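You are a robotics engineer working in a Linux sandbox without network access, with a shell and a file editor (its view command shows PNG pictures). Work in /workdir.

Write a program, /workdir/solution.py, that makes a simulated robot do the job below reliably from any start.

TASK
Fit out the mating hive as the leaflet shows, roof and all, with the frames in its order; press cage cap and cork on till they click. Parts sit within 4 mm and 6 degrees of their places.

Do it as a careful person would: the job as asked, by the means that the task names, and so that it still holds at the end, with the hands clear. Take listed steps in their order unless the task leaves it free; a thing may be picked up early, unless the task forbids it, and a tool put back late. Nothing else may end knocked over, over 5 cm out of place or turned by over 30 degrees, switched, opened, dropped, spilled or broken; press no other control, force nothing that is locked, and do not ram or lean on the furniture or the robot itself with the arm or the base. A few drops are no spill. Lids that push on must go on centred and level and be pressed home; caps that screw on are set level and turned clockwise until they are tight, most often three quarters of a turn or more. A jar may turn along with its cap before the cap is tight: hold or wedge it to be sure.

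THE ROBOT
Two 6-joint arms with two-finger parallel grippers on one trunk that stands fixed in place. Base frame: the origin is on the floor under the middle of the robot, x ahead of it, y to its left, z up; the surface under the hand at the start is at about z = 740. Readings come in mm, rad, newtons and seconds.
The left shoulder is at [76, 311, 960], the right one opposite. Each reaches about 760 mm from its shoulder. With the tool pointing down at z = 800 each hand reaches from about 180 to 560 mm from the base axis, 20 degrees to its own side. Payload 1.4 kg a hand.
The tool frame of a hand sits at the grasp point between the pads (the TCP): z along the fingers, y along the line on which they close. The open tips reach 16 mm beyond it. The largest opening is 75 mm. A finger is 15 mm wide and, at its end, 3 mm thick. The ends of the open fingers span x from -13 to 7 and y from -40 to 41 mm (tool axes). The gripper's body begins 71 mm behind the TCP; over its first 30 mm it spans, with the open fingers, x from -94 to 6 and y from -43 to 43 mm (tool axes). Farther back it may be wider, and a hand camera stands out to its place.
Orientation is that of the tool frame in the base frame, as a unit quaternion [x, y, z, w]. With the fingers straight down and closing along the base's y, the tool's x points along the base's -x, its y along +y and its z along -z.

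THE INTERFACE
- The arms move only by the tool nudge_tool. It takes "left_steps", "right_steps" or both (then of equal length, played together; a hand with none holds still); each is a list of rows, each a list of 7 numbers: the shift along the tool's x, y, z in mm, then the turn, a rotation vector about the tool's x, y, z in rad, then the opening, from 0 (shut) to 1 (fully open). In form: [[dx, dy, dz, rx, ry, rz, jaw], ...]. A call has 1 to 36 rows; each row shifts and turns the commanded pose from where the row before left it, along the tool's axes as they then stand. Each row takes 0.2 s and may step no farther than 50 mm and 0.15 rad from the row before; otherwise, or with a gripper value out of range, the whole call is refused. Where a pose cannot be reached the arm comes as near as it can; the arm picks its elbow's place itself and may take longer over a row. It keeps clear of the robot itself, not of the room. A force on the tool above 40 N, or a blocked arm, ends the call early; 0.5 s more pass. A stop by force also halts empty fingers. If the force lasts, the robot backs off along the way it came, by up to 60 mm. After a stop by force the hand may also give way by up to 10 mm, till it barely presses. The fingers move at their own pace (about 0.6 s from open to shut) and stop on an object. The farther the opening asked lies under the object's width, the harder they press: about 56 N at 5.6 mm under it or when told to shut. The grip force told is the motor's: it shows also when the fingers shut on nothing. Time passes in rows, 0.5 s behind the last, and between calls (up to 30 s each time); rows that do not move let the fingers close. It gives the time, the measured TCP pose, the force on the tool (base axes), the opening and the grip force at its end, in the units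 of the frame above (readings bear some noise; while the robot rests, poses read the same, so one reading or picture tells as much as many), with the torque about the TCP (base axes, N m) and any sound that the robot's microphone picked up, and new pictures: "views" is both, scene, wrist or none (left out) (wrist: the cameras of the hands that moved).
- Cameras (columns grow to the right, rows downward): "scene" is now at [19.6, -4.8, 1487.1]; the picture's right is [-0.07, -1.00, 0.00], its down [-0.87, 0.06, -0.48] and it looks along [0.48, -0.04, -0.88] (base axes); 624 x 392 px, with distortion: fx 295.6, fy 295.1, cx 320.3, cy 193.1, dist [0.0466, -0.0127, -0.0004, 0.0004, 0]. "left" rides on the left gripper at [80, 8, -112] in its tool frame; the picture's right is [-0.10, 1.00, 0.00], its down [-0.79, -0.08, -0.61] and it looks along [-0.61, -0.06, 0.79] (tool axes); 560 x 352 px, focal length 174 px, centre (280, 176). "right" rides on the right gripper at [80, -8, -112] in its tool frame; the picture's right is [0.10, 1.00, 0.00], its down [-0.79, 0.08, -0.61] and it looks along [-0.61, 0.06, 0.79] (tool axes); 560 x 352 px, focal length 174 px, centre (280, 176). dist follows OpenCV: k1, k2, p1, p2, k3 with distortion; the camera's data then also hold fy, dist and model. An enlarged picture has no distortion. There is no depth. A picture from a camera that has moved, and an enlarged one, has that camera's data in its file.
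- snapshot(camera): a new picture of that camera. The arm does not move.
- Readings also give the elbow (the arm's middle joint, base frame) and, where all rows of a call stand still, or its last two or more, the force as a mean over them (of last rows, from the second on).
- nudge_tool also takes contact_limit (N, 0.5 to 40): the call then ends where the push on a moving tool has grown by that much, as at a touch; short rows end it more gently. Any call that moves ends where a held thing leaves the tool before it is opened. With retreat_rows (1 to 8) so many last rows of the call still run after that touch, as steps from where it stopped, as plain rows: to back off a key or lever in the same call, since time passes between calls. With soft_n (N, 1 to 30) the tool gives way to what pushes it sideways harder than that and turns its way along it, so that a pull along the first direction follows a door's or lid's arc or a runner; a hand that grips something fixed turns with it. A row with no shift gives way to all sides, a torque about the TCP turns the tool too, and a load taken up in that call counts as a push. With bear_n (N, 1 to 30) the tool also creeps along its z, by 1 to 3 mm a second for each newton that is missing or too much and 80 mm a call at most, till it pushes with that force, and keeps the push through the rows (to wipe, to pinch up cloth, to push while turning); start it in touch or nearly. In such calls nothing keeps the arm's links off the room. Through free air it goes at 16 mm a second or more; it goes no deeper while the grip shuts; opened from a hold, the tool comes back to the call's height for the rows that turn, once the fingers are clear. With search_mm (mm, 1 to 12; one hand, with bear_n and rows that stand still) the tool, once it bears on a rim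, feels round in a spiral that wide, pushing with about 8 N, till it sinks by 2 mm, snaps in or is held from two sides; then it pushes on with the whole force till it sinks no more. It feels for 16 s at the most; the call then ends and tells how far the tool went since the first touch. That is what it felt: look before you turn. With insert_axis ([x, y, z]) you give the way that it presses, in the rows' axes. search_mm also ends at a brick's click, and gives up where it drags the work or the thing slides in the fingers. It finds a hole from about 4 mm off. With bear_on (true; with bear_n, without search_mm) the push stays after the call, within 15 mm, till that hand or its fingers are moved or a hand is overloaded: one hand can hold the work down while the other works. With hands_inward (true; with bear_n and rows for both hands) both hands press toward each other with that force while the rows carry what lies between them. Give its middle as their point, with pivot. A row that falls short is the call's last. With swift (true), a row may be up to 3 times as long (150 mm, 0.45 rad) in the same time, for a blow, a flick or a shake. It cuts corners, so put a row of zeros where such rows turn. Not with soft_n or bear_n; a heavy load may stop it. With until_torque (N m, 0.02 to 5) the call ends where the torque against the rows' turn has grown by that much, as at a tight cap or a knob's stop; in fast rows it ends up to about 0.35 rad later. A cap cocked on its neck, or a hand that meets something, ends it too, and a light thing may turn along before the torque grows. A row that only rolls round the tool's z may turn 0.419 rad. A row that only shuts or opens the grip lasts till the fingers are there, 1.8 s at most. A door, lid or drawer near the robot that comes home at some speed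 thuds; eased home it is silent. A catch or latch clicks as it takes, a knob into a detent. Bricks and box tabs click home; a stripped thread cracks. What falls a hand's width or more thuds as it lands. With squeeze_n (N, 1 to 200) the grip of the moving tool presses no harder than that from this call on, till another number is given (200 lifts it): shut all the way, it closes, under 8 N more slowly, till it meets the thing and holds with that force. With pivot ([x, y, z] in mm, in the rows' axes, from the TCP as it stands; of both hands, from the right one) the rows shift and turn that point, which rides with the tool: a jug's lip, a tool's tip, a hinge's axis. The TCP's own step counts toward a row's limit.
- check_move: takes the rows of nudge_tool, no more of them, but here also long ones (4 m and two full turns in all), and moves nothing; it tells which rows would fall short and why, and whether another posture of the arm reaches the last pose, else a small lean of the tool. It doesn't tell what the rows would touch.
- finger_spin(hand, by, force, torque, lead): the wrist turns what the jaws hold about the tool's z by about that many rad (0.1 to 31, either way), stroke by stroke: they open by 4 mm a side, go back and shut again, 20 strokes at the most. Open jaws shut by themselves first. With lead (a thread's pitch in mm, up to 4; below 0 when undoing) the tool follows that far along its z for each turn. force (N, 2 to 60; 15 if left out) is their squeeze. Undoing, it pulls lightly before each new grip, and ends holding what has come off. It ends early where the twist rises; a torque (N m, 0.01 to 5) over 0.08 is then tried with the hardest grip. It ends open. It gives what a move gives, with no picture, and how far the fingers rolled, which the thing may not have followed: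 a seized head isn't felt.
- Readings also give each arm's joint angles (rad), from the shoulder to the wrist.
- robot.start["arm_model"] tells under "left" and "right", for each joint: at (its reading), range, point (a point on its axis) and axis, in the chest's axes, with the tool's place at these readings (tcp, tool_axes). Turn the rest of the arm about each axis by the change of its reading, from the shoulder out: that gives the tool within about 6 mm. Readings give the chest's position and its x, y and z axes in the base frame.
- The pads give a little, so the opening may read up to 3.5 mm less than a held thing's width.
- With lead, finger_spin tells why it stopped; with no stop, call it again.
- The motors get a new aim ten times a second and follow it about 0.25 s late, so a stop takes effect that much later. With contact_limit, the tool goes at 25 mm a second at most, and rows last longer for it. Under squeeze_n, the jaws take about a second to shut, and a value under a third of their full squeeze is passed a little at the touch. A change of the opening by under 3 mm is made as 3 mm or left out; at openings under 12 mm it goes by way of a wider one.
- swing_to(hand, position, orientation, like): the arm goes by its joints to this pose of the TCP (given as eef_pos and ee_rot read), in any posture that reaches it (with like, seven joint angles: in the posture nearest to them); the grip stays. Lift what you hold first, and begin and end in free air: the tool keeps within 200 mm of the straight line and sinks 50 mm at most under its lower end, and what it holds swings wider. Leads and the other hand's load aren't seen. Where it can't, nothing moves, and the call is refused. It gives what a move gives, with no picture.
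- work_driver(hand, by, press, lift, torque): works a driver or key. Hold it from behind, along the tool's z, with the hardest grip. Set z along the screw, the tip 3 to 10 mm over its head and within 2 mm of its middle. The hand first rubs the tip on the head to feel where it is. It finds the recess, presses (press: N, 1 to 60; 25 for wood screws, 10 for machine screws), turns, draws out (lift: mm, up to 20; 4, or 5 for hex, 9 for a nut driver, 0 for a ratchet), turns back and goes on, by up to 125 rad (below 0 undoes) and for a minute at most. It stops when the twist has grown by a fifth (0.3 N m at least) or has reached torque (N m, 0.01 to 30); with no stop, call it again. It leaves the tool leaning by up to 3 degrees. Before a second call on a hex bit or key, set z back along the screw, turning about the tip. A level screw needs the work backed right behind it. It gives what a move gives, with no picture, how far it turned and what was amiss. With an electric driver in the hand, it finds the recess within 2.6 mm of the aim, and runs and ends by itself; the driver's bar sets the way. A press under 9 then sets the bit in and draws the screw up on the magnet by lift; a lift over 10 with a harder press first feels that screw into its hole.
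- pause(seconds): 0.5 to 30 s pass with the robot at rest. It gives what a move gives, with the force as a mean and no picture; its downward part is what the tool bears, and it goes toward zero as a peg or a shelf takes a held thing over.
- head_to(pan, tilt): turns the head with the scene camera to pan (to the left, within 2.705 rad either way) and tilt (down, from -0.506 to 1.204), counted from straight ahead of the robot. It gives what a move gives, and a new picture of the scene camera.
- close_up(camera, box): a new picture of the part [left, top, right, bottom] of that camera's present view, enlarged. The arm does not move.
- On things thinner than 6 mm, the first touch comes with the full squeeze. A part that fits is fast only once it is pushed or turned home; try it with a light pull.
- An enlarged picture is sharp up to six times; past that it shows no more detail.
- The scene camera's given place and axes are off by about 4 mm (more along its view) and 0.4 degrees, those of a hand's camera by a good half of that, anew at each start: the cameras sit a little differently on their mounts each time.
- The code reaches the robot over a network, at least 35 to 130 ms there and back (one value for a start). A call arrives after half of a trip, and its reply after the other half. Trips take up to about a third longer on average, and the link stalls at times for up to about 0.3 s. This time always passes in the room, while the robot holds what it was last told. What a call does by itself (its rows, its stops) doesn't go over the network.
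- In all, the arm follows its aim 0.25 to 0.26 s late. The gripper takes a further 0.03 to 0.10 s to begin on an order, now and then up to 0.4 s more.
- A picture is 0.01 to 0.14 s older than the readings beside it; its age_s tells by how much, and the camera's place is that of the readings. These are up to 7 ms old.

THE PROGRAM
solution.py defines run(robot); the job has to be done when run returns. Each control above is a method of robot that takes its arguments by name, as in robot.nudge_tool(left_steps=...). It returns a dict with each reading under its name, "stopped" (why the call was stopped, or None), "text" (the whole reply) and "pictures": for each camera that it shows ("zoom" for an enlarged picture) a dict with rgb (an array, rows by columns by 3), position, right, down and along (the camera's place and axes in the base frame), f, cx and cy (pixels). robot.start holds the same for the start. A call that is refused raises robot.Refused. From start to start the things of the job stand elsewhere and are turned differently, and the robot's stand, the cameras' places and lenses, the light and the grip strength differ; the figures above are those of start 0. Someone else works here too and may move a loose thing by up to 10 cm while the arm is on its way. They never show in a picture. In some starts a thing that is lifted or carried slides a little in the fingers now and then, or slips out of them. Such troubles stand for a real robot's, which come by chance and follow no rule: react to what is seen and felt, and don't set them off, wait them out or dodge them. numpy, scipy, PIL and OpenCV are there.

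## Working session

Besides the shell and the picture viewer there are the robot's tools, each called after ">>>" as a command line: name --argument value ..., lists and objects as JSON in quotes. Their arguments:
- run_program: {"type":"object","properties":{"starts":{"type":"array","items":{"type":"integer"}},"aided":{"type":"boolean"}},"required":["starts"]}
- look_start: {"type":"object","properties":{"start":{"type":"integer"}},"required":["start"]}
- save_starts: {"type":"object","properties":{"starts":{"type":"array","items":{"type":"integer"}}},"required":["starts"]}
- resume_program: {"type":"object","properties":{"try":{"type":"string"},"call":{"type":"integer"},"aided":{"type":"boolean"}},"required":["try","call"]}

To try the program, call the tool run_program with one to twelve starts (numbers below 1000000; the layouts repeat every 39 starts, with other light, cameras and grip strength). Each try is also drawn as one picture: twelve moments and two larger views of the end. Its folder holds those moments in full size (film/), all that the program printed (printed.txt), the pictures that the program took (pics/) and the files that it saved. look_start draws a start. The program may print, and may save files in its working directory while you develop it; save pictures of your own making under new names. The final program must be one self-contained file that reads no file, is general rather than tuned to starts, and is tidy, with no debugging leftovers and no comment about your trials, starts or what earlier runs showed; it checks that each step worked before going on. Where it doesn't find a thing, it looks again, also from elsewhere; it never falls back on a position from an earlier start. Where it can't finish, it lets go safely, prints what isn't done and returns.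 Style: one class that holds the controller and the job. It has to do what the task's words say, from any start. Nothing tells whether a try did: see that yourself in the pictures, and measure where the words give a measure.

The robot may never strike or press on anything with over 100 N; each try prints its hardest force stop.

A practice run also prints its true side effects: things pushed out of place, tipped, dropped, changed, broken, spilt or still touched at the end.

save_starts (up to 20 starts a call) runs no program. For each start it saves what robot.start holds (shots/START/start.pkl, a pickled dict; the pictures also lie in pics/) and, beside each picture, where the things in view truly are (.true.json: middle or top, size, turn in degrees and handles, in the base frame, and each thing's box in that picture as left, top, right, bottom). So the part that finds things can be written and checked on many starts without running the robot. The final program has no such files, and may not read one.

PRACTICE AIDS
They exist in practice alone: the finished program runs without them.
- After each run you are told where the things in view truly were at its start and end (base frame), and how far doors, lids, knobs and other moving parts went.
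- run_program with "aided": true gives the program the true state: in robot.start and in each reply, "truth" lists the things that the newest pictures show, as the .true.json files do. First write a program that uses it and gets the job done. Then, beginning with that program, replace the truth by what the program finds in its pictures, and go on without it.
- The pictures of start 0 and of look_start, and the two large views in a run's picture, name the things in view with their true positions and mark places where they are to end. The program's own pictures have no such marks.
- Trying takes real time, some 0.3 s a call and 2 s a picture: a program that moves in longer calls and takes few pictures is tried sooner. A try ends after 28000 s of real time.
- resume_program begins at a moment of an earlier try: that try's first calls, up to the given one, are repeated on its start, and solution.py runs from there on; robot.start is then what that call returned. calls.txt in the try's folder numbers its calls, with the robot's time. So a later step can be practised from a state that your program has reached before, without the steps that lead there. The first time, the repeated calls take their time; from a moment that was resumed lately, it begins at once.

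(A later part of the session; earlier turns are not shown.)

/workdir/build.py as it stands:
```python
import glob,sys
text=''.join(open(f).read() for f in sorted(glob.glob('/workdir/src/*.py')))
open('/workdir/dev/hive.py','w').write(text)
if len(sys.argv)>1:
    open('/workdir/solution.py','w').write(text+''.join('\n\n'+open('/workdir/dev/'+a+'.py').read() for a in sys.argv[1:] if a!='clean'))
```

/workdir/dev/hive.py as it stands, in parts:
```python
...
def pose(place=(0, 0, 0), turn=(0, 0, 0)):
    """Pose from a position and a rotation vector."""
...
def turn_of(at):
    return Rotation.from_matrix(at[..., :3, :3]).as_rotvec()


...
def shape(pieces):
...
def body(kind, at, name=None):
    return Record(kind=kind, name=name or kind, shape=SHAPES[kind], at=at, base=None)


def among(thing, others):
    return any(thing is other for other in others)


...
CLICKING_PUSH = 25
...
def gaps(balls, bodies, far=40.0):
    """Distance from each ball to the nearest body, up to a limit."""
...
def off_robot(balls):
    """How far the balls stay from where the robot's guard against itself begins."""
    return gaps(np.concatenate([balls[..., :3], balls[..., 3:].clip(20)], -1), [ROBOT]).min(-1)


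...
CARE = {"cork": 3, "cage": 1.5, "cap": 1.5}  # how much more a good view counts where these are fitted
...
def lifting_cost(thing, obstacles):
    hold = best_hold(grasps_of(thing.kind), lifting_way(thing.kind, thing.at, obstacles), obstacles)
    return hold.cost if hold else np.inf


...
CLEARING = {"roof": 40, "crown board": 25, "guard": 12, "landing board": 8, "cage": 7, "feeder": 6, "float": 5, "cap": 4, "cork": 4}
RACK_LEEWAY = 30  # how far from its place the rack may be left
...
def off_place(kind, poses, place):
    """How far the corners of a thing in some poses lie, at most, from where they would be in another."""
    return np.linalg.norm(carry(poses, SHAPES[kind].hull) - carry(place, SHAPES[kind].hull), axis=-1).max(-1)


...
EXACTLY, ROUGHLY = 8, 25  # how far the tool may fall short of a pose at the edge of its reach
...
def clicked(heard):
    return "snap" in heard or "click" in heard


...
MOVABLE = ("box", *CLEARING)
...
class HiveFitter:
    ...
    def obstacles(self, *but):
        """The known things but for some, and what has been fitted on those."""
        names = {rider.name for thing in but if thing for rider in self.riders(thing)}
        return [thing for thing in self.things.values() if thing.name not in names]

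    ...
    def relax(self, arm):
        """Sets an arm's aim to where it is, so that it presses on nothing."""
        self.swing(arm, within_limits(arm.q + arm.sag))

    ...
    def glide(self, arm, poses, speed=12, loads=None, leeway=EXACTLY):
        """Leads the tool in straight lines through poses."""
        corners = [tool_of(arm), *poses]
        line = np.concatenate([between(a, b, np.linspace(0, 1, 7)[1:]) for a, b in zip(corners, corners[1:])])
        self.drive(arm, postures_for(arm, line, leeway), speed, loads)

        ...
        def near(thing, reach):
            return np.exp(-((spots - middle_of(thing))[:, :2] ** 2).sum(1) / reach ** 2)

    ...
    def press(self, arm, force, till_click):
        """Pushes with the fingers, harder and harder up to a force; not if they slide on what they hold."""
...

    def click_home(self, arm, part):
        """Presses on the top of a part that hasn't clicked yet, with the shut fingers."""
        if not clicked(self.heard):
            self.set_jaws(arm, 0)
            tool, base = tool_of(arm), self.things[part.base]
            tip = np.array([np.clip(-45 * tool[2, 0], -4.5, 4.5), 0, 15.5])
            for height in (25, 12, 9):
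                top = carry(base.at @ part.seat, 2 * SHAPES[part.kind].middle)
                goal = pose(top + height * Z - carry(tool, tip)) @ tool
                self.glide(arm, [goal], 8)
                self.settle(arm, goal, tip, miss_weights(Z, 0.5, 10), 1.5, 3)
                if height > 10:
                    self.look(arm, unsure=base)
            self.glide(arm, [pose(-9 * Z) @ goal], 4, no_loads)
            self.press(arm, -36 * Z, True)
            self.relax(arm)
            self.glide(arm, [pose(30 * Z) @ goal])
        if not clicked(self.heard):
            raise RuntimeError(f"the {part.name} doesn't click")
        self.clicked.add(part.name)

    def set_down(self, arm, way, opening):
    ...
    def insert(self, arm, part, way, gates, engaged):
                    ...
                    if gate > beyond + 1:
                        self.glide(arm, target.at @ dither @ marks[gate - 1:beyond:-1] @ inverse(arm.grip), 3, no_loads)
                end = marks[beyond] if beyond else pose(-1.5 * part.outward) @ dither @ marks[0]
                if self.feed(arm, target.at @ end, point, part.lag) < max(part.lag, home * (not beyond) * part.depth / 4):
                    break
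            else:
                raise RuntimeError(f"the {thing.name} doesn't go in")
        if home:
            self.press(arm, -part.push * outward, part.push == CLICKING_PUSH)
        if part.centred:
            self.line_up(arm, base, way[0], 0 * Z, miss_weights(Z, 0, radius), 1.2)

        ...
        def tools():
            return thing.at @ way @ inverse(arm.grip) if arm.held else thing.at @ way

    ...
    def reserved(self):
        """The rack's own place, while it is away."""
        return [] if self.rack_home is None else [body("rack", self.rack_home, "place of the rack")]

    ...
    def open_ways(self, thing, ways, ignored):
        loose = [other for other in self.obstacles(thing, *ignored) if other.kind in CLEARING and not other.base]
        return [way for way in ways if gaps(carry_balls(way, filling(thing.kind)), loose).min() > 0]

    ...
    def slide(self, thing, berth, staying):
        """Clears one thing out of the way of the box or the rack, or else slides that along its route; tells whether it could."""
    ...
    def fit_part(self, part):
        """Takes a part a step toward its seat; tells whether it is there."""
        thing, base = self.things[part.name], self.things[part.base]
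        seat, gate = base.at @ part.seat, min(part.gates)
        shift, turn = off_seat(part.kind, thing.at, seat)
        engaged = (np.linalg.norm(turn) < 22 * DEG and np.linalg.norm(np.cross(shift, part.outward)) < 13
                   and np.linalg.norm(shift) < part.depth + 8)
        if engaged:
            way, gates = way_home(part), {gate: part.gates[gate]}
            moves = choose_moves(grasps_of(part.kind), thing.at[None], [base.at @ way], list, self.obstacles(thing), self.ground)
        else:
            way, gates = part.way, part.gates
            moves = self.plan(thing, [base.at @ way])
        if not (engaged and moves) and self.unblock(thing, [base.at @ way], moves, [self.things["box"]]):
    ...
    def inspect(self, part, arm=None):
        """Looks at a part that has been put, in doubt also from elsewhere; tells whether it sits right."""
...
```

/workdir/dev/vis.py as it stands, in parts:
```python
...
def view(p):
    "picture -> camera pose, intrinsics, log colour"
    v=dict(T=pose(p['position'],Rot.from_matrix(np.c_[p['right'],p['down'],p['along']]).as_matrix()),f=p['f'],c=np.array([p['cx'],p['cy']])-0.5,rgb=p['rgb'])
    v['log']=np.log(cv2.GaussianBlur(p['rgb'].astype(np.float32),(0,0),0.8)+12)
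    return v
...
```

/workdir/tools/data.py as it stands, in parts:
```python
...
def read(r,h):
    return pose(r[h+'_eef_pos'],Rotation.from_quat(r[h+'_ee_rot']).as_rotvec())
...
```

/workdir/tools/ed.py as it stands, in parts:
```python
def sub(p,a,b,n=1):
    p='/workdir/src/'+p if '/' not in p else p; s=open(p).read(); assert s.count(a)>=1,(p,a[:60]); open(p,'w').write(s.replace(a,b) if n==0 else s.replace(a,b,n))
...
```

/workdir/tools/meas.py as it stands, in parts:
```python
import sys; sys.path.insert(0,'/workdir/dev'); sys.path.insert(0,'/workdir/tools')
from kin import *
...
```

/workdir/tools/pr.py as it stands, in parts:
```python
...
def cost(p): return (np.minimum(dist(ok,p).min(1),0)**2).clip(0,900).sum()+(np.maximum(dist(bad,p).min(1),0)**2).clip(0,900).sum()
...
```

```bash
cd /workdir; awk 'length($0)>130{print FILENAME":"FNR": "$0}' src/*.py; sed -n 97,101p src/60_plan.py; cat src/73_survey.py; cat dev/hooks.py | head -80
```

```text
src/40_fit.py:232:     borne = {bodies[n].name: (support[owners == n].sum() / max((owners == n).sum(), 1), int((owners == n).sum())) for n in numbers}
src/50_find.py:157:     spots = spots[(depth > 40) & ((pixels > -border) & (pixels < view.size + border)).all(1) & (open_table | fallen | (radius > 70))]
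src/50_find.py:226:     core = (form.middles + (form.halves - overlap).clip(0) * np.array(list(product((-1, 0, 1), repeat=3)))[:, None]).reshape(-1, 3)
src/50_find.py:338:     clear = np.flatnonzero((gaps(balls, obstacles, 50.0).min(1) > 45) & (gaps(balls, heaps).min(1) > 10) & (off_robot(balls) > 25))
src/60_plan.py:99:     return Record(tools=tools.reshape(-1, 4, 4), alike=tools.shape[1], care=CARE.get(kind, 0), widths=np.repeat(widths[keep], tools.shape[1]),
src/60_plan.py:141:     """What nearness to other things adds to the cost of some grasps, and the best opening for each; the way may be off by doubt."""
src/62_slide.py:92:     """Level strokes against a thing, with the rake or the shut fingers: tool poses, shifts, kinds, what each does, and its cost."""
src/62_slide.py:209: CLEARING = {"roof": 40, "crown board": 25, "guard": 12, "landing board": 8, "cage": 7, "feeder": 6, "float": 5, "cap": 4, "cork": 4}
src/68_control.py:76:     if np.linalg.norm(misses[:, :3, 3], axis=1).max() > leeway or np.linalg.norm(turn_of(misses), axis=1).max() > 0.2 + leeway / 160:
src/72_look.py:71:         in the fingers, along its camera's sight by depth. width widens all that. What the views don't bear out stays as it was known.
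src/72_look.py:152:         suspects = [other for other in suspects if other.kind in MOVABLE and not other.base and not among(other, [thing, arm.held])]
src/73_survey.py:90:         needs = hidden * ((spots[:, 2] < TABLE + 15) * (0.1 if self.lost else 1.0) + sum(3 * near(heap, 120) for heap in self.lost.values()))
src/75_handle.py:5:         """Brings the open fingers straight to a pose; where they meet something, draws them back. Tells whether they got there."""
src/78_job.py:17:                 for way in free_stops(thing.kind, rest, self.obstacles(thing), [*apron, *self.reserved(), *kept_clear], self.ground)
src/78_job.py:27:         return choose_moves(grasps_of(thing.kind), lifting_way(thing.kind, thing.at, obstacles), self.open_ways(thing, goals, ignored),
src/78_job.py:75:         """Clears away what keeps the hand off a thing, or shoves that, if the moves to its goals are poor or none; tells whether it did."""
src/78_job.py:93:             aside = [other for other in ignored if gaps(carry_balls(other.at, filling(other.kind)), lanes_of(thing, found)).min() > 5]
src/78_job.py:101:             if len(staying) < 3 and any(self.clear_away(other, lanes_of(thing, found), [*staying, thing]) for other in ignored[::-1]):
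src/78_job.py:170:         return not berth or off_place("rack", berth.route[-1], self.rack_home) > RACK_LEEWAY or not self.slide(rack, berth, staying)
src/78_job.py:178:                 if lifting_cost(thing, fixed + hive) > min(lifting_cost(thing, fixed) + 9, 99 if CLEARING[part.kind] < 20 else np.inf):
    keep = (own > 2) & (area >= 36)
    tools = likenesses(kind) @ tools[keep, None]
    return Record(tools=tools.reshape(-1, 4, 4), alike=tools.shape[1], care=CARE.get(kind, 0), widths=np.repeat(widths[keep], tools.shape[1]),
                  costs=np.repeat(costs[keep] + (4 - own[keep]) / 2 + 130 / area[keep], tools.shape[1]))



    # ------------------------------------------------------------ surveying

    def overview(self):
        """Views of the whole table from the head: a sharp one, stitched from enlarged parts, and a wide one."""
        for arm in self.arms.values():
            self.park(arm)
        if self.head:
            picture = self.order("snapshot", camera="scene")["pictures"]["scene"]
        else:
            picture = self.order("head_to", pan=0, tilt=0.95)["pictures"]["scene"]
        wide = view_of(picture, self.head.at if self.head else camera_pose(picture), self.blind_balls())
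        pixels = project(wide, OVERVIEW)[0].clip(0, wide.size)
        tile = np.ceil((np.ptp(pixels, axis=0) / [24, 10]).max()) * np.array([8, 5])
        first = (pixels.min(0) + pixels.max(0) - tile * [3, 2]).clip(0, 2 * (wide.size - tile * [3, 2])) // 2
        tiles = [self.order("close_up", camera="scene", box=np.r_[corner, corner + tile].astype(int).tolist())["pictures"]["zoom"]
                 for corner in first + tile * list(product(range(3), range(2)))]
        sharp = view_of(stitch(tiles), wide.at, wide.blind)
        sharp.table = wide.table = balance(sharp, TABLE_TONE)
        self.head = wide
        return sharp, wide

    def align(self, view):
        """Fits the head's pose and the things to each other; their sizes tell how the head stands to the table."""
        wanted = [thing for thing in self.things.values() if thing.kind != "leaflet" and not thing.base]
        play = [(self.riders(thing), on_table(thing, 15, 3 * DEG)[1]) for thing in wanted]
        play.append(([view], freedoms(view.at, [3, 3, 5, 0.4 * DEG, 0.4 * DEG, 0.4 * DEG])))
        fit([view], list(self.things.values()), wanted, play, (2, 2, 2))
        self.head.at = view.at

    def seek(self, names, views, least, attitudes=rests_of):
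        """Searches views for missing things and keeps those that earn some credit, best first; gives the doubtful finds.

        A lost thing may lie in any of its attitudes near where it was last; it needs more credit if no hand sees it.
        """
        finds = {name: find(views, self.obstacles(), KINDS[name]) for name in names if name not in self.things}
        for part in (part for part in STEPS if part.name in finds.keys() & self.lost.keys() and part.base in self.things):
            for at in self.things[part.base].at @ part.haunts:
                near = np.linalg.norm((at - self.lost[part.name].at)[:2, 3]) < 80
                seated = near and tried(views, self.obstacles(), part.kind, at, on_table, 2 * DEG, 1.4)
                finds[part.name] = best_of([finds[part.name], seated])
        for name in finds.keys() & self.lost.keys():
            if not finds[name] or credit(finds[name].proof) < SURE:
                finds[name] = best_of([finds[name], search(views, self.obstacles(), KINDS[name], attitudes(KINDS[name]),
                                                           self.lost[name].at[:2, 3], (170, 170), fallen=True)])
        doubtful = []
        for name, thing in sorted(((n, t) for n, t in finds.items() if t), key=lambda entry: -credit(entry[1].proof)):
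            unconfirmed = name in self.lost and proof(views[1:], [*self.obstacles(), thing], thing).share < 0.4
            if credit(thing.proof) > least + 0.12 * unconfirmed and fits_in(thing.kind, thing.at, self.obstacles(), 6):
                thing.name, self.things[name] = name, thing
                self.lost.pop(name, None)
            else:
                thing.name = name
                doubtful.append(thing)
        return doubtful

    def peek(self, points, needs, arms):
        """Looks from the best of some hands at the neediest points; gives a wide view and an enlarged one."""
        arm = self.face(points, needs, arms)
        if not arm.calibrated:
            self.look(arm)
        wide = self.look(arm).views[0]
        gains = needs * sharpness(wide, self.obstacles(), points)
        centre = points[np.argmax((np.linalg.norm(points[:, None] - points, axis=2) < 100) @ gains)]
        return [wide, self.hand_view(arm, around(pose(centre), 110))]

    def recheck(self, view):
        """Follows the loose things that have slid, and forgets those that should show but don't."""
        for thing in self.obstacles():
            covered = thing.kind != "box" and proof([view], self.obstacles(), thing).share < 0.5
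            if thing.base or thing.kind == "leaflet" or covered:
                continue
            before = thing.at
            result = fit([view], self.obstacles(), [thing], [(self.riders(thing), on_table(thing, 4, 2 * DEG)[1])])
            if support(result, thing) < 0.3:
                self.shift(thing, before)
            if thing.kind in MOVABLE and credit(proof([view], self.obstacles(), thing)) < (FAIR if is_small(thing) else SURE):
                if self.refind(thing, [view], 125) < 0.15 and thing.kind != "box":
                    self.forget(thing)

    def worth_a_look(self, spots, hidden, unseen, doubtful):
        """Points that the next look should show, and how much each is needed.

        hidden and unseen tell how little the head and the hands have so far seen of some spots.
        """
        def near(thing, reach):
            return np.exp(-((spots - middle_of(thing))[:, :2] ** 2).sum(1) / reach ** 2)

        needs = hidden * ((spots[:, 2] < TABLE + 15) * (0.1 if self.lost else 1.0) + sum(3 * near(heap, 120) for heap in self.lost.values()))
        needs += sum(100 * max(credit(thing.proof) - 0.15, 0) * near(thing, 20) for thing in doubtful)
        marks = np.concatenate([thing.at[:3, 3] + 1.02 * (corners_of(thing)[:8] - thing.at[:3, 3]) for thing in self.obstacles()])
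        uncalibrated = not all(arm.calibrated for arm in self.arms.values())
        return np.r_[spots, marks], np.r_[needs * unseen, np.full(len(marks), 0.3 * uncalibrated)]

    def survey(self):
        """Looks over the table, from the head and then from the hands, till every part is found."""
        sharp, wide = self.overview()
        self.recheck(sharp)
        views, unseen, first = [sharp], np.ones(len(TABLE_SPOTS)), self.ground is None
        for turn in range(14):
            least = max(SURE - 0.022 * turn, 0.29)
            doubtful = self.seek(list(self.lost), views, least, leanings if turn in (2, 3, 4, 6, 9) else rests_of)
            for name in LARGE:
                if name not in self.lost and (name != "feeder" or "rack" in self.things) and (first or name in PARTS):
                    doubtful += self.seek([name], views + [wide] * (name == "leaflet"), max(FAIR - 0.02 * turn, 0.14))
            if first and not turn:
                self.align(sharp)
            doubtful += self.seek([name for name in SMALL if name not in self.lost], views, least)
            missing = [name for name in (KINDS if first and turn < 4 else PARTS) if name not in self.things]
            uncalibrated = [arm for arm in self.arms.values() if not arm.calibrated]
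            if not missing and not uncalibrated:
                self.ground = find_table(wide) if first else self.ground
                return True
            for thing in doubtful if turn > 1 else ():
                if thing.name in SMALL and thing.name not in self.lost and credit(thing.proof) > FAIR:
                    self.lost[thing.name] = heap_of(thing, self.obstacles())
            if first and turn == 2 and "guard" in missing and "parts block" in self.things:
                self.lost["guard"] = heap_of(self.things["parts block"], self.obstacles())
            spots = np.c_[TABLE_SPOTS, heights_at(TABLE_SPOTS, self.obstacles()) + 10]
            hidden = 1 - 0.9 * sharpness(sharp, self.obstacles(), spots)
            views[1:] = self.peek(*self.worth_a_look(spots, hidden, unseen, doubtful), uncalibrated or self.arms.values())
            unseen *= 1 - 0.9 * sharpness(views[-1], self.obstacles(), spots)
        raise RuntimeError("nothing is seen of the " + ", ".join(missing))
import pickle, time, traceback, json
np.set_printoptions(precision=1,suppress=True,linewidth=200)
KIND={'hive box':'box','mouse guard':'guard','frame feeder':'feeder','feeder float':'float','queen cage':'cage','cage cap':'cap','feed cork':'cork','hive roof':'roof','frame rack':'rack'}
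def dd(A,B): return np.r_[B[:3,3]-A[:3,3],turn_of(B@inverse(A))/DEG]
def V(v,p=1): return '['+' '.join(('%.*f'%(p,x)).replace('-0.0','0').replace('.0','') if p else '%d'%round(x) for x in v)+']'
class Dev(HiveFitter):
    def __init__(s,robot):
        s.f=open('log.txt','w'); s.log=[]; s.t=0; s.n=0; s.truth=[]; s.t0=time.time(); s.looks=[]; s.np=0; s.alltruth={}
        super().__init__(robot)
    def say(s,*a): print('%d|%.0f'%(s.n,s.t),*a,file=s.f,flush=True)
    def state(s):
        return dict(things={n:(t.kind,t.at,t.base) for n,t in s.things.items()},ground=s.ground,lost=dict(s.lost),clicked=set(s.clicked),head=s.head and Record(**{**vars(s.head),'image':None}),
            arms={h:{**vars(a),'held':a.held and a.held.name,'lens':None,'origin':a.origin} for h,a in s.arms.items()},n=s.n,t=s.t)
    def restore(s,S):
        s.things={n:Record(**{**vars(body(k,at,n)),'base':b}) for n,(k,at,b) in S['things'].items()}; s.ground,s.clicked,s.head,s.n,s.lost=S['ground'],S['clicked'],S['head'],S['n'],S.get('lost',{})
        for h,a in S['arms'].items(): vars(s.arms[h]).update({**a,'lens':s.arms[h].lens,'held':a['held'] and s.things[a['held']]})
    def order(s,control,**k):
        s.n+=1
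        try: r=super().order(control,**k)
        except RuntimeError: s.n-=1; raise
        s.t=r.get('time_s',s.t); s.reply=r
        extra=[l for l in r.get('text','').split('\n') if l and not l.startswith(('time_s','left_','right_','chest','head pan','left joints','right joints','stops so far'))]
        if r.get('stopped') or (extra and control not in('snapshot','close_up','head_to')): s.say('   !',control,r.get('stopped'),extra)
        if r.get('truth') is not None and r.get('pictures'):
            s.truth=[t for t in s.truth or [] if k.get('camera')=='scene' and all(t['name']!=u['name'] for u in r['truth'])]*(s.log[-1][1] in('snapshot','close_up') if s.log else 0)+r['truth']
            for t in s.truth: s.alltruth[t['name']+(str(np.round(np.array(t['centre'])/15)) if t['name']=='brood frame' else '')]=t
        s.log.append((s.n,control,{h:(a.aim,a.q,a.opening,a.held and a.held.name,a.sag,a.slack,r.get(h+'_contact_force'),r.get(h+'_ft_torque')) for h,a in s.arms.items()},s.t))
        return r
    def force(s,arm): return V(s.reply.get(arm.hand+'_contact_force',[0]),0)
    def true_rel(s,thing,truth=None):
        "estimate minus truth of a thing's middle, relative to the box where it is seen"
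        def T(th):
            c=[t for t in truth or s.truth or [] if KIND.get(t['name'],t['name'])==th.kind]
            return min(c,key=lambda t:np.linalg.norm(t['centre']-middle_of(th))) if c else None
        t=T(thing)
        if not t: return ''
        e=middle_of(thing)-t['centre']; b=s.things.get('box'); tb=b and T(b); out='err'+V(e); tilt=np.arccos(thing.at[2,2].clip(-1,1))/DEG
        if t['tilt'] or tilt>2: out+=' tilt %s/%.0f'%(t['tilt'],tilt)
        if tb and thing is not b:
            eb=middle_of(b)-tb['centre']; loc=(np.array(t['centre'])-tb['centre'])@spin(Z,tb['yaw']*DEG)[:3,:3]+b.shape.middle-thing.shape.middle
            if np.linalg.norm(loc[:2])<150: out='rel'+V((e-eb)@b.at[:3,:3])+out[out.index(']')+1:]+' TRUE%s y%.0f'%(V(loc),wrap((t['yaw']-tb['yaw'])*DEG)/DEG)
        return out
    def interpret(s,views,carrier=None,unsure=None,loose=False,guesses=(),depth=2.5):
        pre=s.state(); r=super().interpret(views,carrier,unsure,loose,guesses,depth)
        s.looks.append(dict(n=s.n,hand=carrier and carrier.hand,pre=pre,post=s.state(),unsure=unsure and unsure.name,loose=loose,guesses=guesses,views=[Record(**{**vars(v),'image':None}) for v in r.views],truth=s.truth))
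        if not carrier: s.say('  head %.2f %s %.2f %s'%(support(r),unsure.name[:5],support(r,unsure),s.true_rel(unsure)))
        return r
    def look(s,arm,focus=None,with_head=False,beside=None,**k):
        e0=tool_of(arm); g0=arm.grip if arm.held else None; s.truth=[]
        r=super().look(arm,focus,with_head,beside,**k); ch=[t for t in [arm.held,k.get('unsure')] if t]
        s.say('  look',arm.hand[0],V(dd(e0,tool_of(arm))[:3]),'' if g0 is None else 'grip'+V(dd(pose(),inverse(arm.grip)@g0),0),'%.2f'%support(r),'st%.2f'%s.stereo(arm,tool_of(arm)) if with_head and arm.held else '',' ; '.join('%s %.2f %s'%(t.name[:5],support(r,t),s.true_rel(t)) for t in ch))
        return r
    def settle(s,arm,goal,point,weights,within,tries=5):
        m0=correction(arm,goal,point,weights).miss; n=s.n; super().settle(arm,goal,point,weights,within,tries)
        if s.n>n: s.say('  settle %.1f>%.1f/%d'%(m0,correction(arm,goal,point,weights).miss,s.n-n))
    def pinch(s,thing,move):
        s.say('PINCH',thing.name,move.hand,'cost %.1f'%move.cost,'open',V(move.openings,0),'tool',V(move.tool[:3,3],0),'z',V((thing.at@move.tool)[:3,2]*10,0),'at',V(middle_of(thing),0))
        try: return super().pinch(thing,move)
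        finally: s.say('  opening',s.arms[move.hand].opening)
    def feed(s,arm,at,point,lag=5.5):
        ok=super().feed(arm,at,point,lag); s.say('  feed','%.1f'%ok,V(dd(at,arm.held.at)),s.force(arm)); return ok
    def press(s,arm,force,till):
        a=tool_of(arm); super().press(arm,force,till); s.say('  press',V(dd(a,tool_of(arm))),s.force(arm),s.heard)
    def click_home(s,arm,part): s.say('  click_home',clicked(s.heard)); super().click_home(arm,part)
    def show(s,arm,near,base): s.say('  show'); super().show(arm,near,base)
    def edge_away(s,arm): r=super().edge_away(arm); s.say('  ! edge_away',r); return r
    def drag(s,thing,route): s.say('DRAG',thing.name,V(dd(route[0],route[-1]),0)); super().drag(thing,route)
    def shove(s,thing,st): s.say('SHOVE',thing.name,st.hand,'rake'*int(st.raking),V(middle_of(body(thing.kind,st.poses[-1]))-middle_of(thing),0),V(dd(thing.at,st.poses[-1])[5:],0)); a=thing.at; m=middle_of(thing); super().shove(thing,st); s.say('  shoved',V(middle_of(thing)-m,0),V(dd(a,thing.at)[5:],0))
    def move_to_stop(s,thing,m): s.say('STOP',thing.name,V(m.join[0,:3,3],0)); super().move_to_stop(thing,m)
    def refind(s,thing,views,reach): a=thing.at; c=super().refind(thing,views,reach); s.say('  refind',thing.name,'%.2f'%c,V(dd(a,thing.at),0),s.true_rel(thing)); return c
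    def inspect(s,part,arm=None):
        ok=super().inspect(part,arm); sh,tu=off_seat(part.kind,s.things[part.name].at,s.things[part.base].at@part.seat); s.say('RESULT',part.name,ok,V(sh),V(tu/DEG)); return ok
    def seek(s,names,views,least,*a):
        had=set(s.things); d=super().seek(names,views,least,*a); T=list(s.alltruth.values())
        new=[t for n,t in s.things.items() if n not in had]
        if new or d: s.say('  seek',' ; '.join('%s%s %.2f %s'%('?'*any(t is o for o in d),t.name[:9],credit(t.proof),s.true_rel(t,T)) for t in new+d))
        return d
    def survey(s):
        s.say('SURVEY'); first=not s.head; ok=super().survey()
        if first: s.leaf()
```

```bash
cd /workdir; cp dev/hive.py /tmp/hive_before.py; sed -n 66,73p src/72_look.py; cat > /tmp/e2.py <<'EOF'
import sys; sys.path[:0]=['/workdir/tools','/workdir']
from ed import *
sub('40_fit.py','max((owners == n).sum(), 1), int((owners == n).sum())) for n in numbers}','max((owners == n).sum(), 1), int((owners == n).sum()))\n             for n in numbers}')
sub('50_find.py','(pixels < view.size + border)).all(1) & (open_table | fallen | (radius > 70))]','(pixels < view.size + border)).all(1)\n                  & (open_table | fallen | (radius > 70))]')
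sub('50_find.py','core = (form.middles + (form.halves - overlap).clip(0) * np.array(list(product((-1, 0, 1), repeat=3)))[:, None]).reshape(-1, 3)','core = (form.middles\n            + (form.halves - overlap).clip(0) * np.array(list(product((-1, 0, 1), repeat=3)))[:, None]).reshape(-1, 3)')
sub('50_find.py','(gaps(balls, heaps).min(1) > 10) & (off_robot(balls) > 25))','(gaps(balls, heaps).min(1) > 10)\n                           & (off_robot(balls) > 25))')
sub('60_plan.py','care=CARE.get(kind, 0), widths=np.repeat(widths[keep], tools.shape[1]),','care=CARE.get(kind, 0),\n                  widths=np.repeat(widths[keep], tools.shape[1]),')
sub('60_plan.py','"""What nearness to other things adds to the cost of some grasps, and the best opening for each; the way may be off by doubt."""','"""What nearness to other things adds to the cost of grasps, and the best opening for each; the way may be off by doubt."""')
sub('62_slide.py','"""Level strokes against a thing, with the rake or the shut fingers: tool poses, shifts, kinds, what each does, and its cost."""','"""Level strokes against a thing, with the rake or the shut fingers: tool poses, shifts, kinds, effects and costs."""')
sub('62_slide.py','"feeder": 6, "float": 5, "cap": 4, "cork": 4}','"feeder": 6, "float": 5,\n            "cap": 4, "cork": 4}')
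sub('68_control.py','    if np.linalg.norm(misses[:, :3, 3], axis=1).max() > leeway or np.linalg.norm(turn_of(misses), axis=1).max() > 0.2 + leeway / 160:','    if (np.linalg.norm(misses[:, :3, 3], axis=1).max() > leeway\n            or np.linalg.norm(turn_of(misses), axis=1).max() > 0.2 + leeway / 160):')
sub('72_look.py',"width widens all that. What the views don't bear out stays as it was known.","width widens all that.\n        What the views don't bear out stays as it was known.")
sub('72_look.py','if other.kind in MOVABLE and not other.base and not among(other, [thing, arm.held])]','if other.kind in MOVABLE and not other.base\n                    and not among(other, [thing, arm.held])]')
sub('73_survey.py','(0.1 if self.lost else 1.0) + sum(3 * near(heap, 120) for heap in self.lost.values()))','(0.1 if self.lost else 1.0)\n                          + sum(3 * near(heap, 120) for heap in self.lost.values()))')
sub('75_handle.py','"""Brings the open fingers straight to a pose; where they meet something, draws them back. Tells whether they got there."""','"""Brings the open fingers straight to a pose, or back where they meet something; tells whether they got there."""')
sub('78_job.py','self.obstacles(thing), [*apron, *self.reserved(), *kept_clear], self.ground)','self.obstacles(thing),\n                                      [*apron, *self.reserved(), *kept_clear], self.ground)')
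sub('78_job.py','''obstacles), self.open_ways(thing, goals, ignored),
                            partial(self.stops_for, thing, rests=1 if upright else 4), obstacles, self.ground)''','''obstacles),
                            self.open_ways(thing, goals, ignored), partial(self.stops_for, thing, rests=1 if upright else 4),
                            obstacles, self.ground)''')
sub('78_job.py','"""Clears away what keeps the hand off a thing, or shoves that, if the moves to its goals are poor or none; tells whether it did."""','"""If a thing\'s moves are poor or none, clears away what keeps the hand off it, or shoves it; tells whether it did."""')
sub('78_job.py','aside = [other for other in ignored if gaps(','aside = [other for other in ignored\n                     if gaps(')
sub('78_job.py','[*staying, thing]) for other in ignored[::-1]):','[*staying, thing])\n                                        for other in ignored[::-1]):')
sub('78_job.py','return not berth or off_place("rack", berth.route[-1], self.rack_home) > RACK_LEEWAY or not self.slide(rack, berth, staying)','return (not berth or off_place("rack", berth.route[-1], self.rack_home) > RACK_LEEWAY\n                or not self.slide(rack, berth, staying))')
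sub('78_job.py','> min(lifting_cost(thing, fixed) + 9, 99 if CLEARING','> min(lifting_cost(thing, fixed) + 9,\n                                                           99 if CLEARING')
EOF
python3 /tmp/e2.py; python3 build.py; cat > /tmp/astcmp.py <<'EOF'
import ast,sys
def d(p):
    t=ast.parse(open(p).read())
    for n in ast.walk(t):
        if isinstance(n,(ast.FunctionDef,ast.ClassDef,ast.Module)) and ast.get_docstring(n): n.body=n.body[1:]
    return ast.dump(t)
print(d(sys.argv[1])==d(sys.argv[2]))
EOF
python3 /tmp/astcmp.py /tmp/hive_before.py dev/hive.py; awk 'length($0)>130' dev/hive.py | wc -l
cat > /tmp/e3.py <<'EOF'
import sys; sys.path[:0]=['/workdir/tools','/workdir']
from ed import *
sub('75_handle.py','''    def click_home(self, arm, part):
        """Presses on the top of a part that hasn't clicked yet, with the shut fingers."""
        if not clicked(self.heard):
''','''    def note_click(self, part):
        """Tells whether a part that has to click home has just done so, and keeps that in mind."""
        heard = part.push == CLICKING_PUSH and clicked(self.heard)
        if heard:
            self.clicked.add(part.name)
        return heard

    def click_home(self, arm, part):
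        """Presses on the top of a part that hasn't clicked yet, with the shut fingers."""
        if not self.note_click(part):
''')
sub('75_handle.py','''            self.press(arm, -36 * Z, True)
            self.relax(arm)
            self.glide(arm, [pose(30 * Z) @ goal])
        if not clicked(self.heard):
            raise RuntimeError(f"the {part.name} doesn't click")
        self.clicked.add(part.name)
''','''            self.press(arm, -36 * Z, True)
            self.note_click(part)
            self.relax(arm)
            self.glide(arm, [pose(30 * Z) @ goal], leeway=ROUGHLY)
        if not self.note_click(part):
            raise RuntimeError(f"the {part.name} doesn't click")
''')
sub('75_handle.py','''            self.press(arm, -part.push * outward, part.push == CLICKING_PUSH)
''','''            self.press(arm, -part.push * outward, part.push == CLICKING_PUSH)
            self.note_click(part)
''')
sub('78_job.py','''        """Takes a part a step toward its seat; tells whether it is there."""
        thing, base = self.things[part.name], self.things[part.base]
''','''        """Takes a part a step toward its seat; tells whether it is there."""
        if part.name in self.clicked and self.inspect(part):
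            return True
        thing, base = self.things[part.name], self.things[part.base]
''')
EOF
python3 /tmp/e3.py; python3 build.py; python3 -m pyflakes dev/hive.py 2>&1 | head; cat src/35_steps.py; sed -n 1,40p tools/mock.py
```

```text
    def match(self, views, wanted, carrier, unsure, loose, width, depth):
        """Fits the views' cameras and the wanted things to each other; the first view is the carrier's.

        An unsure thing may have slid, and if loose it may also be tilted or raised. The carrier's load may have slid
        in the fingers, along its camera's sight by depth. width widens all that. What the views don't bear out stays as it was known.
        """
        held = carrier and carrier.held
True
0
python3.13: No module named pyflakes
# ---------------------------------------------------------------- the leaflet's steps

def step(name, base, place, way, gates, push=4, kind=None, sag=0, lag=5.5, play=4.5, guide=None, creeps=(0,), centred=False):
    """A part and its seat on a base.

    way lists offsets from the seat, from where the part is let go outward. At a gate, given by its number
    on the way, a point of the part is about to enter something: the base, or first a guide. An offset may also
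    hold a turn (degrees) about that point. push (N) brings the part home. A part that stays behind its aim by
    more than lag has caught on something. It may seem to sit beside its seat by play, which is small for
    the parts that nothing holds in place; those are also centred before they are let go. creeps tells how far out
    of its seat a part may be found later on.
    """
    rows, point = np.array([np.r_[row, np.zeros(6 - len(row))] for row in way]), gates[min(gates)]
    mouth, seat = rows[min(gates), :3], pose(place, sag * DEG * X)
    outward = np.sign(mouth) * (np.abs(mouth) == np.abs(mouth).max())
    return Record(name=name, kind=kind or name, base=base, seat=seat, haunts=pose(np.outer(creeps, outward)) @ seat,
                  way=pose(place + rows[:, :3] + point, rows[:, 3:] * DEG) @ pose(-point), gates=gates, guide=guide,
                  outward=outward, depth=np.abs(mouth).max(), push=push, lag=lag, play=play, centred=centred)


def upward(*heights):
    return np.outer(heights, Z)


def frame_step(name, x, **options):
    return step(name, "box", (x, 0, 37), upward(0, 18, 103, 116), {1: 84 * Z, 2: 0 * Z}, **options)


CLICKING_PUSH = 25
STEPS = [
    # Their slots are tight, so these two go in by one corner, which finds the slot's walls before they are squared.
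    step("landing board", "box", (0, -80.5, 6.4),
         [(0, 0, 0), (0.5, -30, 0.7), (2.5, -37, 1.5, 0, 0, 4), (-2.5, -37.5, 5.5, -12, 0, 4), (-2.5, -37.5, -3, -12, 0, 4),
          (-2.5, -48, -3, -12, 0, 4), (-2.5, -58, 0, -6, 0, 2), (0, -60, 24)], {5: 39.5 * Y + 9 * Z}, 5,
         sag=1.2, play=2.6, creeps=(0, 11, 22)),
    # The fingers that pick the guard up leave it leaning in the mouth of its guides; its handle takes it home.
    step("guard", "box", (0, -81, 26),
         [(0, 1.7, 27, 14, 0, 0), (0.5, 1.7, 30.5, 14, 0, 0), (3, 1.7, 35, 14, 9, 0), (-3.5, 1.7, 35.5, 14, 9, 0),
          (-3.5, 1.7, 48, 14, 9, 0), (-5, -10, 55, 14, 6, 0), (-5, -28, 63, 14, 3, 0)], {4: 0 * Z}, 10, lag=7.5),
    frame_step("foundation frame", -80.2),
    frame_step("brood frame", -45.8),
    frame_step("second brood frame", -9.3, kind="brood frame"),
    frame_step("honey frame", 25.1),
    frame_step("feeder", 74.2, play=3, centred=True),
    step("float", "box", (74.2, 0, 41), upward(8, 75, 97, 112), {1: 0 * Z, 2: 0 * Z}, 0, play=3.1, guide="feeder"),
    step("crown board", "box", (0, 0, 135), upward(0, 6, 25), {1: 0 * Z}, 0, play=2.4, centred=True),
    step("cage", "crown board", (*CAGE_SLOT, PLY - 56), upward(8, 63, 96), {1: 0 * Z}),
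    step("cork", "crown board", (*CORK_HOLE, PLY - 8), upward(0, 15, 48), {1: 0 * Z}, CLICKING_PUSH, lag=6.3),
    step("cap", "cage", (0, 0, 65), upward(0, 15, 40), {1: 0 * Z}, CLICKING_PUSH, lag=6.3),
    step("roof", "box", (0, 0, 127), upward(0, 15, 48, 64), {1: 0 * Z, 2: 0 * Z}, guide="crown board")]
SEATS = {part.name: part.seat for part in STEPS}
# What is looked over again after a step.
RECHECKS = {"float": STEPS[2:7], "crown board": STEPS[8:9], "cap": STEPS[8:9], "roof": STEPS[:2]}


def way_home(part):
    """The way of a part that has already passed its last gate."""
    return np.array([part.seat, *part.way[1:min(part.gates) + 1]])


def off_seat(kind, at, seat):
    """How a part lies off its seat, in the seat's axes: the shift of its middle, and its turn."""
    turns, middle = turn_of(inverse(seat @ likenesses(kind)) @ at), SHAPES[kind].middle
    best = np.linalg.norm(turns, axis=1).argmin()
    return carry(inverse(seat) @ at, middle) - middle, turns[best] * [1, 1, len(turns) < 3]


"planning-only run of the whole job with ideal arms"
from data import *
import traceback
START=pickle.load(open('/workdir/shots/0/start.pkl','rb'))
GROUNDS=pickle.load(open('/workdir/dev/grounds.pkl','rb'))
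HEAD=pickle.load(open(sorted(glob.glob('/workdir/runs/027_start7/state*.pkl'),key=len)[-1],'rb'))['head']
def where(): return '<'.join('%s:%d'%(f.name,f.lineno) for f in traceback.extract_stack()[-3:-5:-1])
class Fake: start=START
class Mock(HiveFitter):
    def __init__(s,k,verbose=False):
        W=layouts()[k]
        super().__init__(Fake); s.things=W; s.ground=GROUNDS[k]; s.head=HEAD
        for a in s.arms.values(): a.q=a.aim=solve(a.hand,PARKING[a.hand])[0]; a.parked=True
        s.ev=[]; s.k=k; s.v=verbose; s.rows=0; s.nl=0; s.width=0; s.target=None
    def say(s,t):
        s.ev.append(t)
        if s.v: print('  ',t,flush=True)
    def survey(s): return True
    def forget(s,t): pass
    def relax(s,arm): pass
    def drive(s,arm,path,speed,loads=None):
        P=paced(arm.hand,np.r_[[arm.q],path],speed); s.rows+=len(P)+4; T=forward(arm.hand,P)
        balls=np.concatenate([carry_balls(T,hand_balls(arm.hand,arm.opening)),arm_balls(arm.hand,P)[:,3:]],1)
        for o in s.obstacles(arm.held,s.target):
            g=gaps(balls,[o]).min()
            if g<-.5: s.say('HIT(%s %.0f %s)'%(o.name,g,where()))
        if over_table(balls).min()<-2: s.say('HIT(table %.0f %s)'%(over_table(balls).min(),where()))
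        arm.q=arm.aim=P[-1]; arm.parked=False; arm.opening=arm.jaw if arm.jaw else arm.opening
        s.follow(arm,arm.grip)
    def settle(s,arm,goal,point,weights,within,tries=5):
        q,r=solve(arm.hand,goal)
        if r<0: s.say('UNREACH')
        arm.q=q; s.rows+=10
        if arm.held: arm.held.at=tool_of(arm)@arm.grip
    def nudge(s,arm,aims,**k):
        arm.aim=within_limits(aims[-1]); arm.q=arm.q.clip(arm.aim-SLACK,arm.aim+SLACK); s.rows+=5; s.follow(arm,arm.grip)
        if os.environ.get('TRACE'): print('   tip',tool_of(arm)[:3,3].round(1))
    def set_jaws(s,arm,o): arm.jaw=min(o,75); arm.opening=arm.jaw or s.width-1; s.rows+=5
    def press(s,*a): s.heard='snap'; s.rows+=20
    def look(s,arm,*a,**k): s.nl+=1; return Record(borne={n:(1,100) for n in s.things},views=[])
```

```bash
cd /workdir; cp -r src dev/src_v15; python3 build.py clean; cd tools; export OMP_NUM_THREADS=1; (time QUIET=1 timeout 200 python3 -u mock.py 12) 2>&1 | tail -8; cd ..; python3 -c "
import solution; print(solution.run, solution.HiveFitter)"; tail -5 solution.py
```

```text
12 133s sim925 looks99 stop(float,r3) stop(cap,r3) drag(box) stop(cage,r12) stop(float,r3) drag(box) lan:l18 gua:l13 gua:r3 fou:l8 bro:l7 sec:l9 hon:l8 fee:l9 shove(roof,r60,3) flo:r5 stop(crown,r2) cro:r3 cag:r14 cor:r3 cap:r7 roo:r10

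real	2m13.893s
user	1m58.316s
sys	0m14.567s
<function run at 0x7fbad472ff60> <class 'solution.HiveFitter'>
        print("Not fitted: " + ", ".join(part.name for part in self.due()) + "." if self.due() else "The hive is fitted out.")


def run(robot):
    HiveFitter(robot).run()
```

>>> run_program --starts '[246,247,248,249]'

```text
start 246: the program ran to its end; ended at 1464 s after 955 calls; force stops 0; side effects: none; picture: runs/039_start246/film.png
truly, at the start (base frame, mm): hive box middle [543.0, -74.0, 807.0], turned -98.0 degrees; landing board middle [616.0, 123.0, 753.0], turned -161.0 degrees; mouse guard middle [757.0, 136.0, 745.0], turned -129.0 degrees; foundation frame middle [396.0, 261.0, 797.0], turned -79.0 degrees; brood frame middle [412.0, 183.0, 797.0], turned -79.0 degrees; brood frame middle [388.0, 301.0, 797.0], turned -79.0 degrees; honey frame middle [404.0, 222.0, 797.0], turned -79.0 degrees; frame feeder middle [422.0, 129.0, 797.0], turned -79.0 degrees; feeder float middle [330.0, -148.0, 782.0], turned -5.0 degrees; crown board middle [395.0, -452.0, 755.0], turned -88.0 degrees; hive roof middle [616.0, -367.0, 773.0], turned -84.0 degrees; cage cap middle [396.0, -121.0, 746.0], turned 113.0 degrees; feed cork middle [386.0, -251.0, 752.0], turned -82.0 degrees; frame rack middle [406.0, 212.0, 787.0], turned -79.0 degrees; parts block middle [600.0, 260.0, 752.0], turned -90.0 degrees
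truly, at the end (base frame, mm): hive box middle [407.0, -130.0, 807.0], turned -151.0 degrees; landing board middle [372.0, -63.0, 759.0], turned -151.0 degrees; mouse guard middle [365.0, -51.0, 794.0], turned -151.0 degrees; foundation frame middle [480.0, -95.0, 824.0], turned -151.0 degrees; brood frame middle [419.0, -130.0, 824.0], turned -151.0 degrees; brood frame middle [448.0, -112.0, 824.0], turned -152.0 degrees; honey frame middle [388.0, -146.0, 824.0], turned -151.0 degrees; frame feeder middle [344.0, -168.0, 824.0], turned -152.0 degrees; hive roof middle [409.0, -133.0, 900.0], turned 28.0 degrees
The hive is fitted out.

start 247: the program ran to its end; ended at 3173 s after 771 calls; force stops 0; side effects: mh guard on the floor; picture: runs/039_start247/film.png
truly, at the start (base frame, mm): hive box middle [441.0, -139.0, 807.0], turned -89.0 degrees; landing board middle [645.0, -6.0, 753.0], turned -58.0 degrees; mouse guard middle [533.0, 321.0, 745.0], turned 85.0 degrees; foundation frame middle [411.0, 220.0, 797.0], turned -93.0 degrees; brood frame middle [407.0, 141.0, 797.0], turned -93.0 degrees; brood frame middle [413.0, 260.0, 797.0], turned -93.0 degrees; honey frame middle [409.0, 181.0, 797.0], turned -93.0 degrees; frame feeder middle [405.0, 86.0, 797.0], turned -93.0 degrees; feeder float middle [307.0, -281.0, 782.0], turned 170.0 degrees; crown board middle [377.0, -499.0, 755.0], turned -85.0 degrees; queen cage middle [684.0, 184.0, 776.0], turned -144.0 degrees; hive roof middle [589.0, -441.0, 773.0], turned -93.0 degrees; cage cap middle [395.0, -334.0, 746.0], turned 27.0 degrees; feed cork middle [307.0, -56.0, 752.0], turned 55.0 degrees; frame rack middle [409.0, 171.0, 787.0], turned -93.0 degrees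; parts block middle [600.0, 210.0, 752.0], turned -90.0 degrees
truly, at the end (base frame, mm): hive box middle [418.0, -149.0, 807.0], turned -140.0 degrees; landing board middle [369.0, -92.0, 759.0], turned -140.0 degrees; foundation frame middle [411.0, 219.0, 797.0], turned -93.0 degrees; brood frame middle [407.0, 139.0, 797.0], turned -93.0 degrees; brood frame middle [413.0, 259.0, 797.0], turned -93.0 degrees; honey frame middle [409.0, 179.0, 797.0], turned -93.0 degrees; frame feeder middle [404.0, 85.0, 797.0], turned -93.0 degrees; feeder float middle [303.0, -284.0, 782.0], turned 171.0 degrees; crown board middle [377.0, -499.0, 755.0], turned -85.0 degrees; queen cage middle [684.0, 184.0, 776.0], turned -144.0 degrees; hive roof middle [589.0, -441.0, 773.0], turned -93.0 degrees; cage cap middle [395.0, -334.0, 746.0], turned 27.0 degrees; feed cork middle [509.0, -244.0, 752.0], turned 34.0 degrees
Trouble: the left arm was stopped in row 5 (left hand): the held thing left the tool; the commanded pose is now the measured one.
Trouble: the guard doesn't show at its place.
Trouble: nothing is seen of the guard.
Trouble: nothing is seen of the guard.
Trouble: nothing is seen of the guard.
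Trouble: nothing is seen of the guard.
Trouble: nothing is seen of the guard.
Trouble: nothing is seen of the guard.
Not fitted: guard, foundation frame, brood frame, second brood frame, honey frame, feeder, float, crown board, cage, cork, cap, roof.

start 248: the program ran to its end; ended at 1913 s after 1347 calls; force stops 0; side effects: none; picture: runs/039_start248/film.png
truly, at the start (base frame, mm): hive box middle [476.0, -210.0, 807.0], turned -9.0 degrees; landing board middle [568.0, 31.0, 753.0], turned 29.0 degrees; mouse guard middle [647.0, 226.0, 745.0], turned -43.0 degrees; foundation frame middle [386.0, 214.0, 797.0], turned -94.0 degrees; brood frame middle [381.0, 134.0, 797.0], turned -94.0 degrees; brood frame middle [389.0, 254.0, 797.0], turned -94.0 degrees; honey frame middle [384.0, 174.0, 797.0], turned -94.0 degrees; frame feeder middle [378.0, 79.0, 797.0], turned -94.0 degrees; feeder float middle [275.0, -83.0, 782.0], turned -117.0 degrees; crown board middle [354.0, -468.0, 755.0], turned -85.0 degrees; queen cage middle [370.0, -36.0, 776.0], turned 63.0 degrees; hive roof middle [559.0, -552.0, 773.0], turned -92.0 degrees; cage cap middle [505.0, -372.0, 746.0], turned -155.0 degrees; feed cork middle [468.0, -34.0, 752.0], turned 44.0 degrees; frame rack middle [383.0, 164.0, 787.0], turned -94.0 degrees; parts block middle [550.0, 210.0, 752.0], turned -90.0 degrees
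truly, at the end (base frame, mm): hive box middle [476.0, -157.0, 807.0], turned -136.0 degrees; landing board middle [421.0, -101.0, 759.0], turned -136.0 degrees; mouse guard middle [413.0, -93.0, 794.0], turned -136.0 degrees; brood frame middle [486.0, -154.0, 824.0], turned -136.0 degrees; brood frame middle [512.0, -129.0, 824.0], turned 44.0 degrees; honey frame middle [460.0, -177.0, 824.0], turned -136.0 degrees; frame feeder middle [425.0, -211.0, 824.0], turned -136.0 degrees; feeder float middle [427.0, -209.0, 823.0], turned -136.0 degrees; crown board middle [478.0, -162.0, 890.0], turned -136.0 degrees; hive roof middle [477.0, -160.0, 900.0], turned 44.0 degrees
Trouble: the float isn't where it was.
Trouble: no hand can bring the landing board to its place.
Trouble: the cage is gone.
The hive is fitted out.

start 249: the program ran to its end; ended at 1430 s after 1029 calls; force stops 0; side effects: none; picture: runs/039_start249/film.png
truly, at the start (base frame, mm): hive box middle [365.0, -79.0, 807.0], turned -3.0 degrees; landing board middle [595.0, 25.0, 753.0], turned -17.0 degrees; mouse guard middle [750.0, 344.0, 745.0], turned 137.0 degrees; foundation frame middle [344.0, 383.0, 797.0], turned -68.0 degrees; brood frame middle [374.0, 309.0, 797.0], turned -68.0 degrees; brood frame middle [328.0, 420.0, 797.0], turned -68.0 degrees; honey frame middle [359.0, 346.0, 797.0], turned -68.0 degrees; frame feeder middle [435.0, 102.0, 787.0], turned -70.0 degrees; feeder float middle [287.0, 92.0, 782.0], turned 19.0 degrees; crown board middle [360.0, -324.0, 755.0], turned -93.0 degrees; queen cage middle [622.0, 133.0, 776.0], turned -140.0 degrees; hive roof middle [596.0, -360.0, 773.0], turned 2.0 degrees; cage cap middle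 [568.0, -80.0, 746.0], turned 116.0 degrees; feed cork middle [641.0, -77.0, 752.0], turned -154.0 degrees; frame rack middle [363.0, 337.0, 787.0], turned -68.0 degrees; parts block middle [550.0, 360.0, 752.0], turned -90.0 degrees
truly, at the end (base frame, mm): hive box middle [368.0, -4.0, 807.0], turned 9.0 degrees; landing board middle [381.0, -78.0, 759.0], turned 9.0 degrees; mouse guard middle [383.0, -92.0, 794.0], turned 9.0 degrees; hive roof middle [369.0, 1.0, 900.0], turned 9.0 degrees; frame rack middle [363.0, 337.0, 787.0], turned -68.0 degrees
Trouble: the guard isn't between the fingers.
The hive is fitted out.
```

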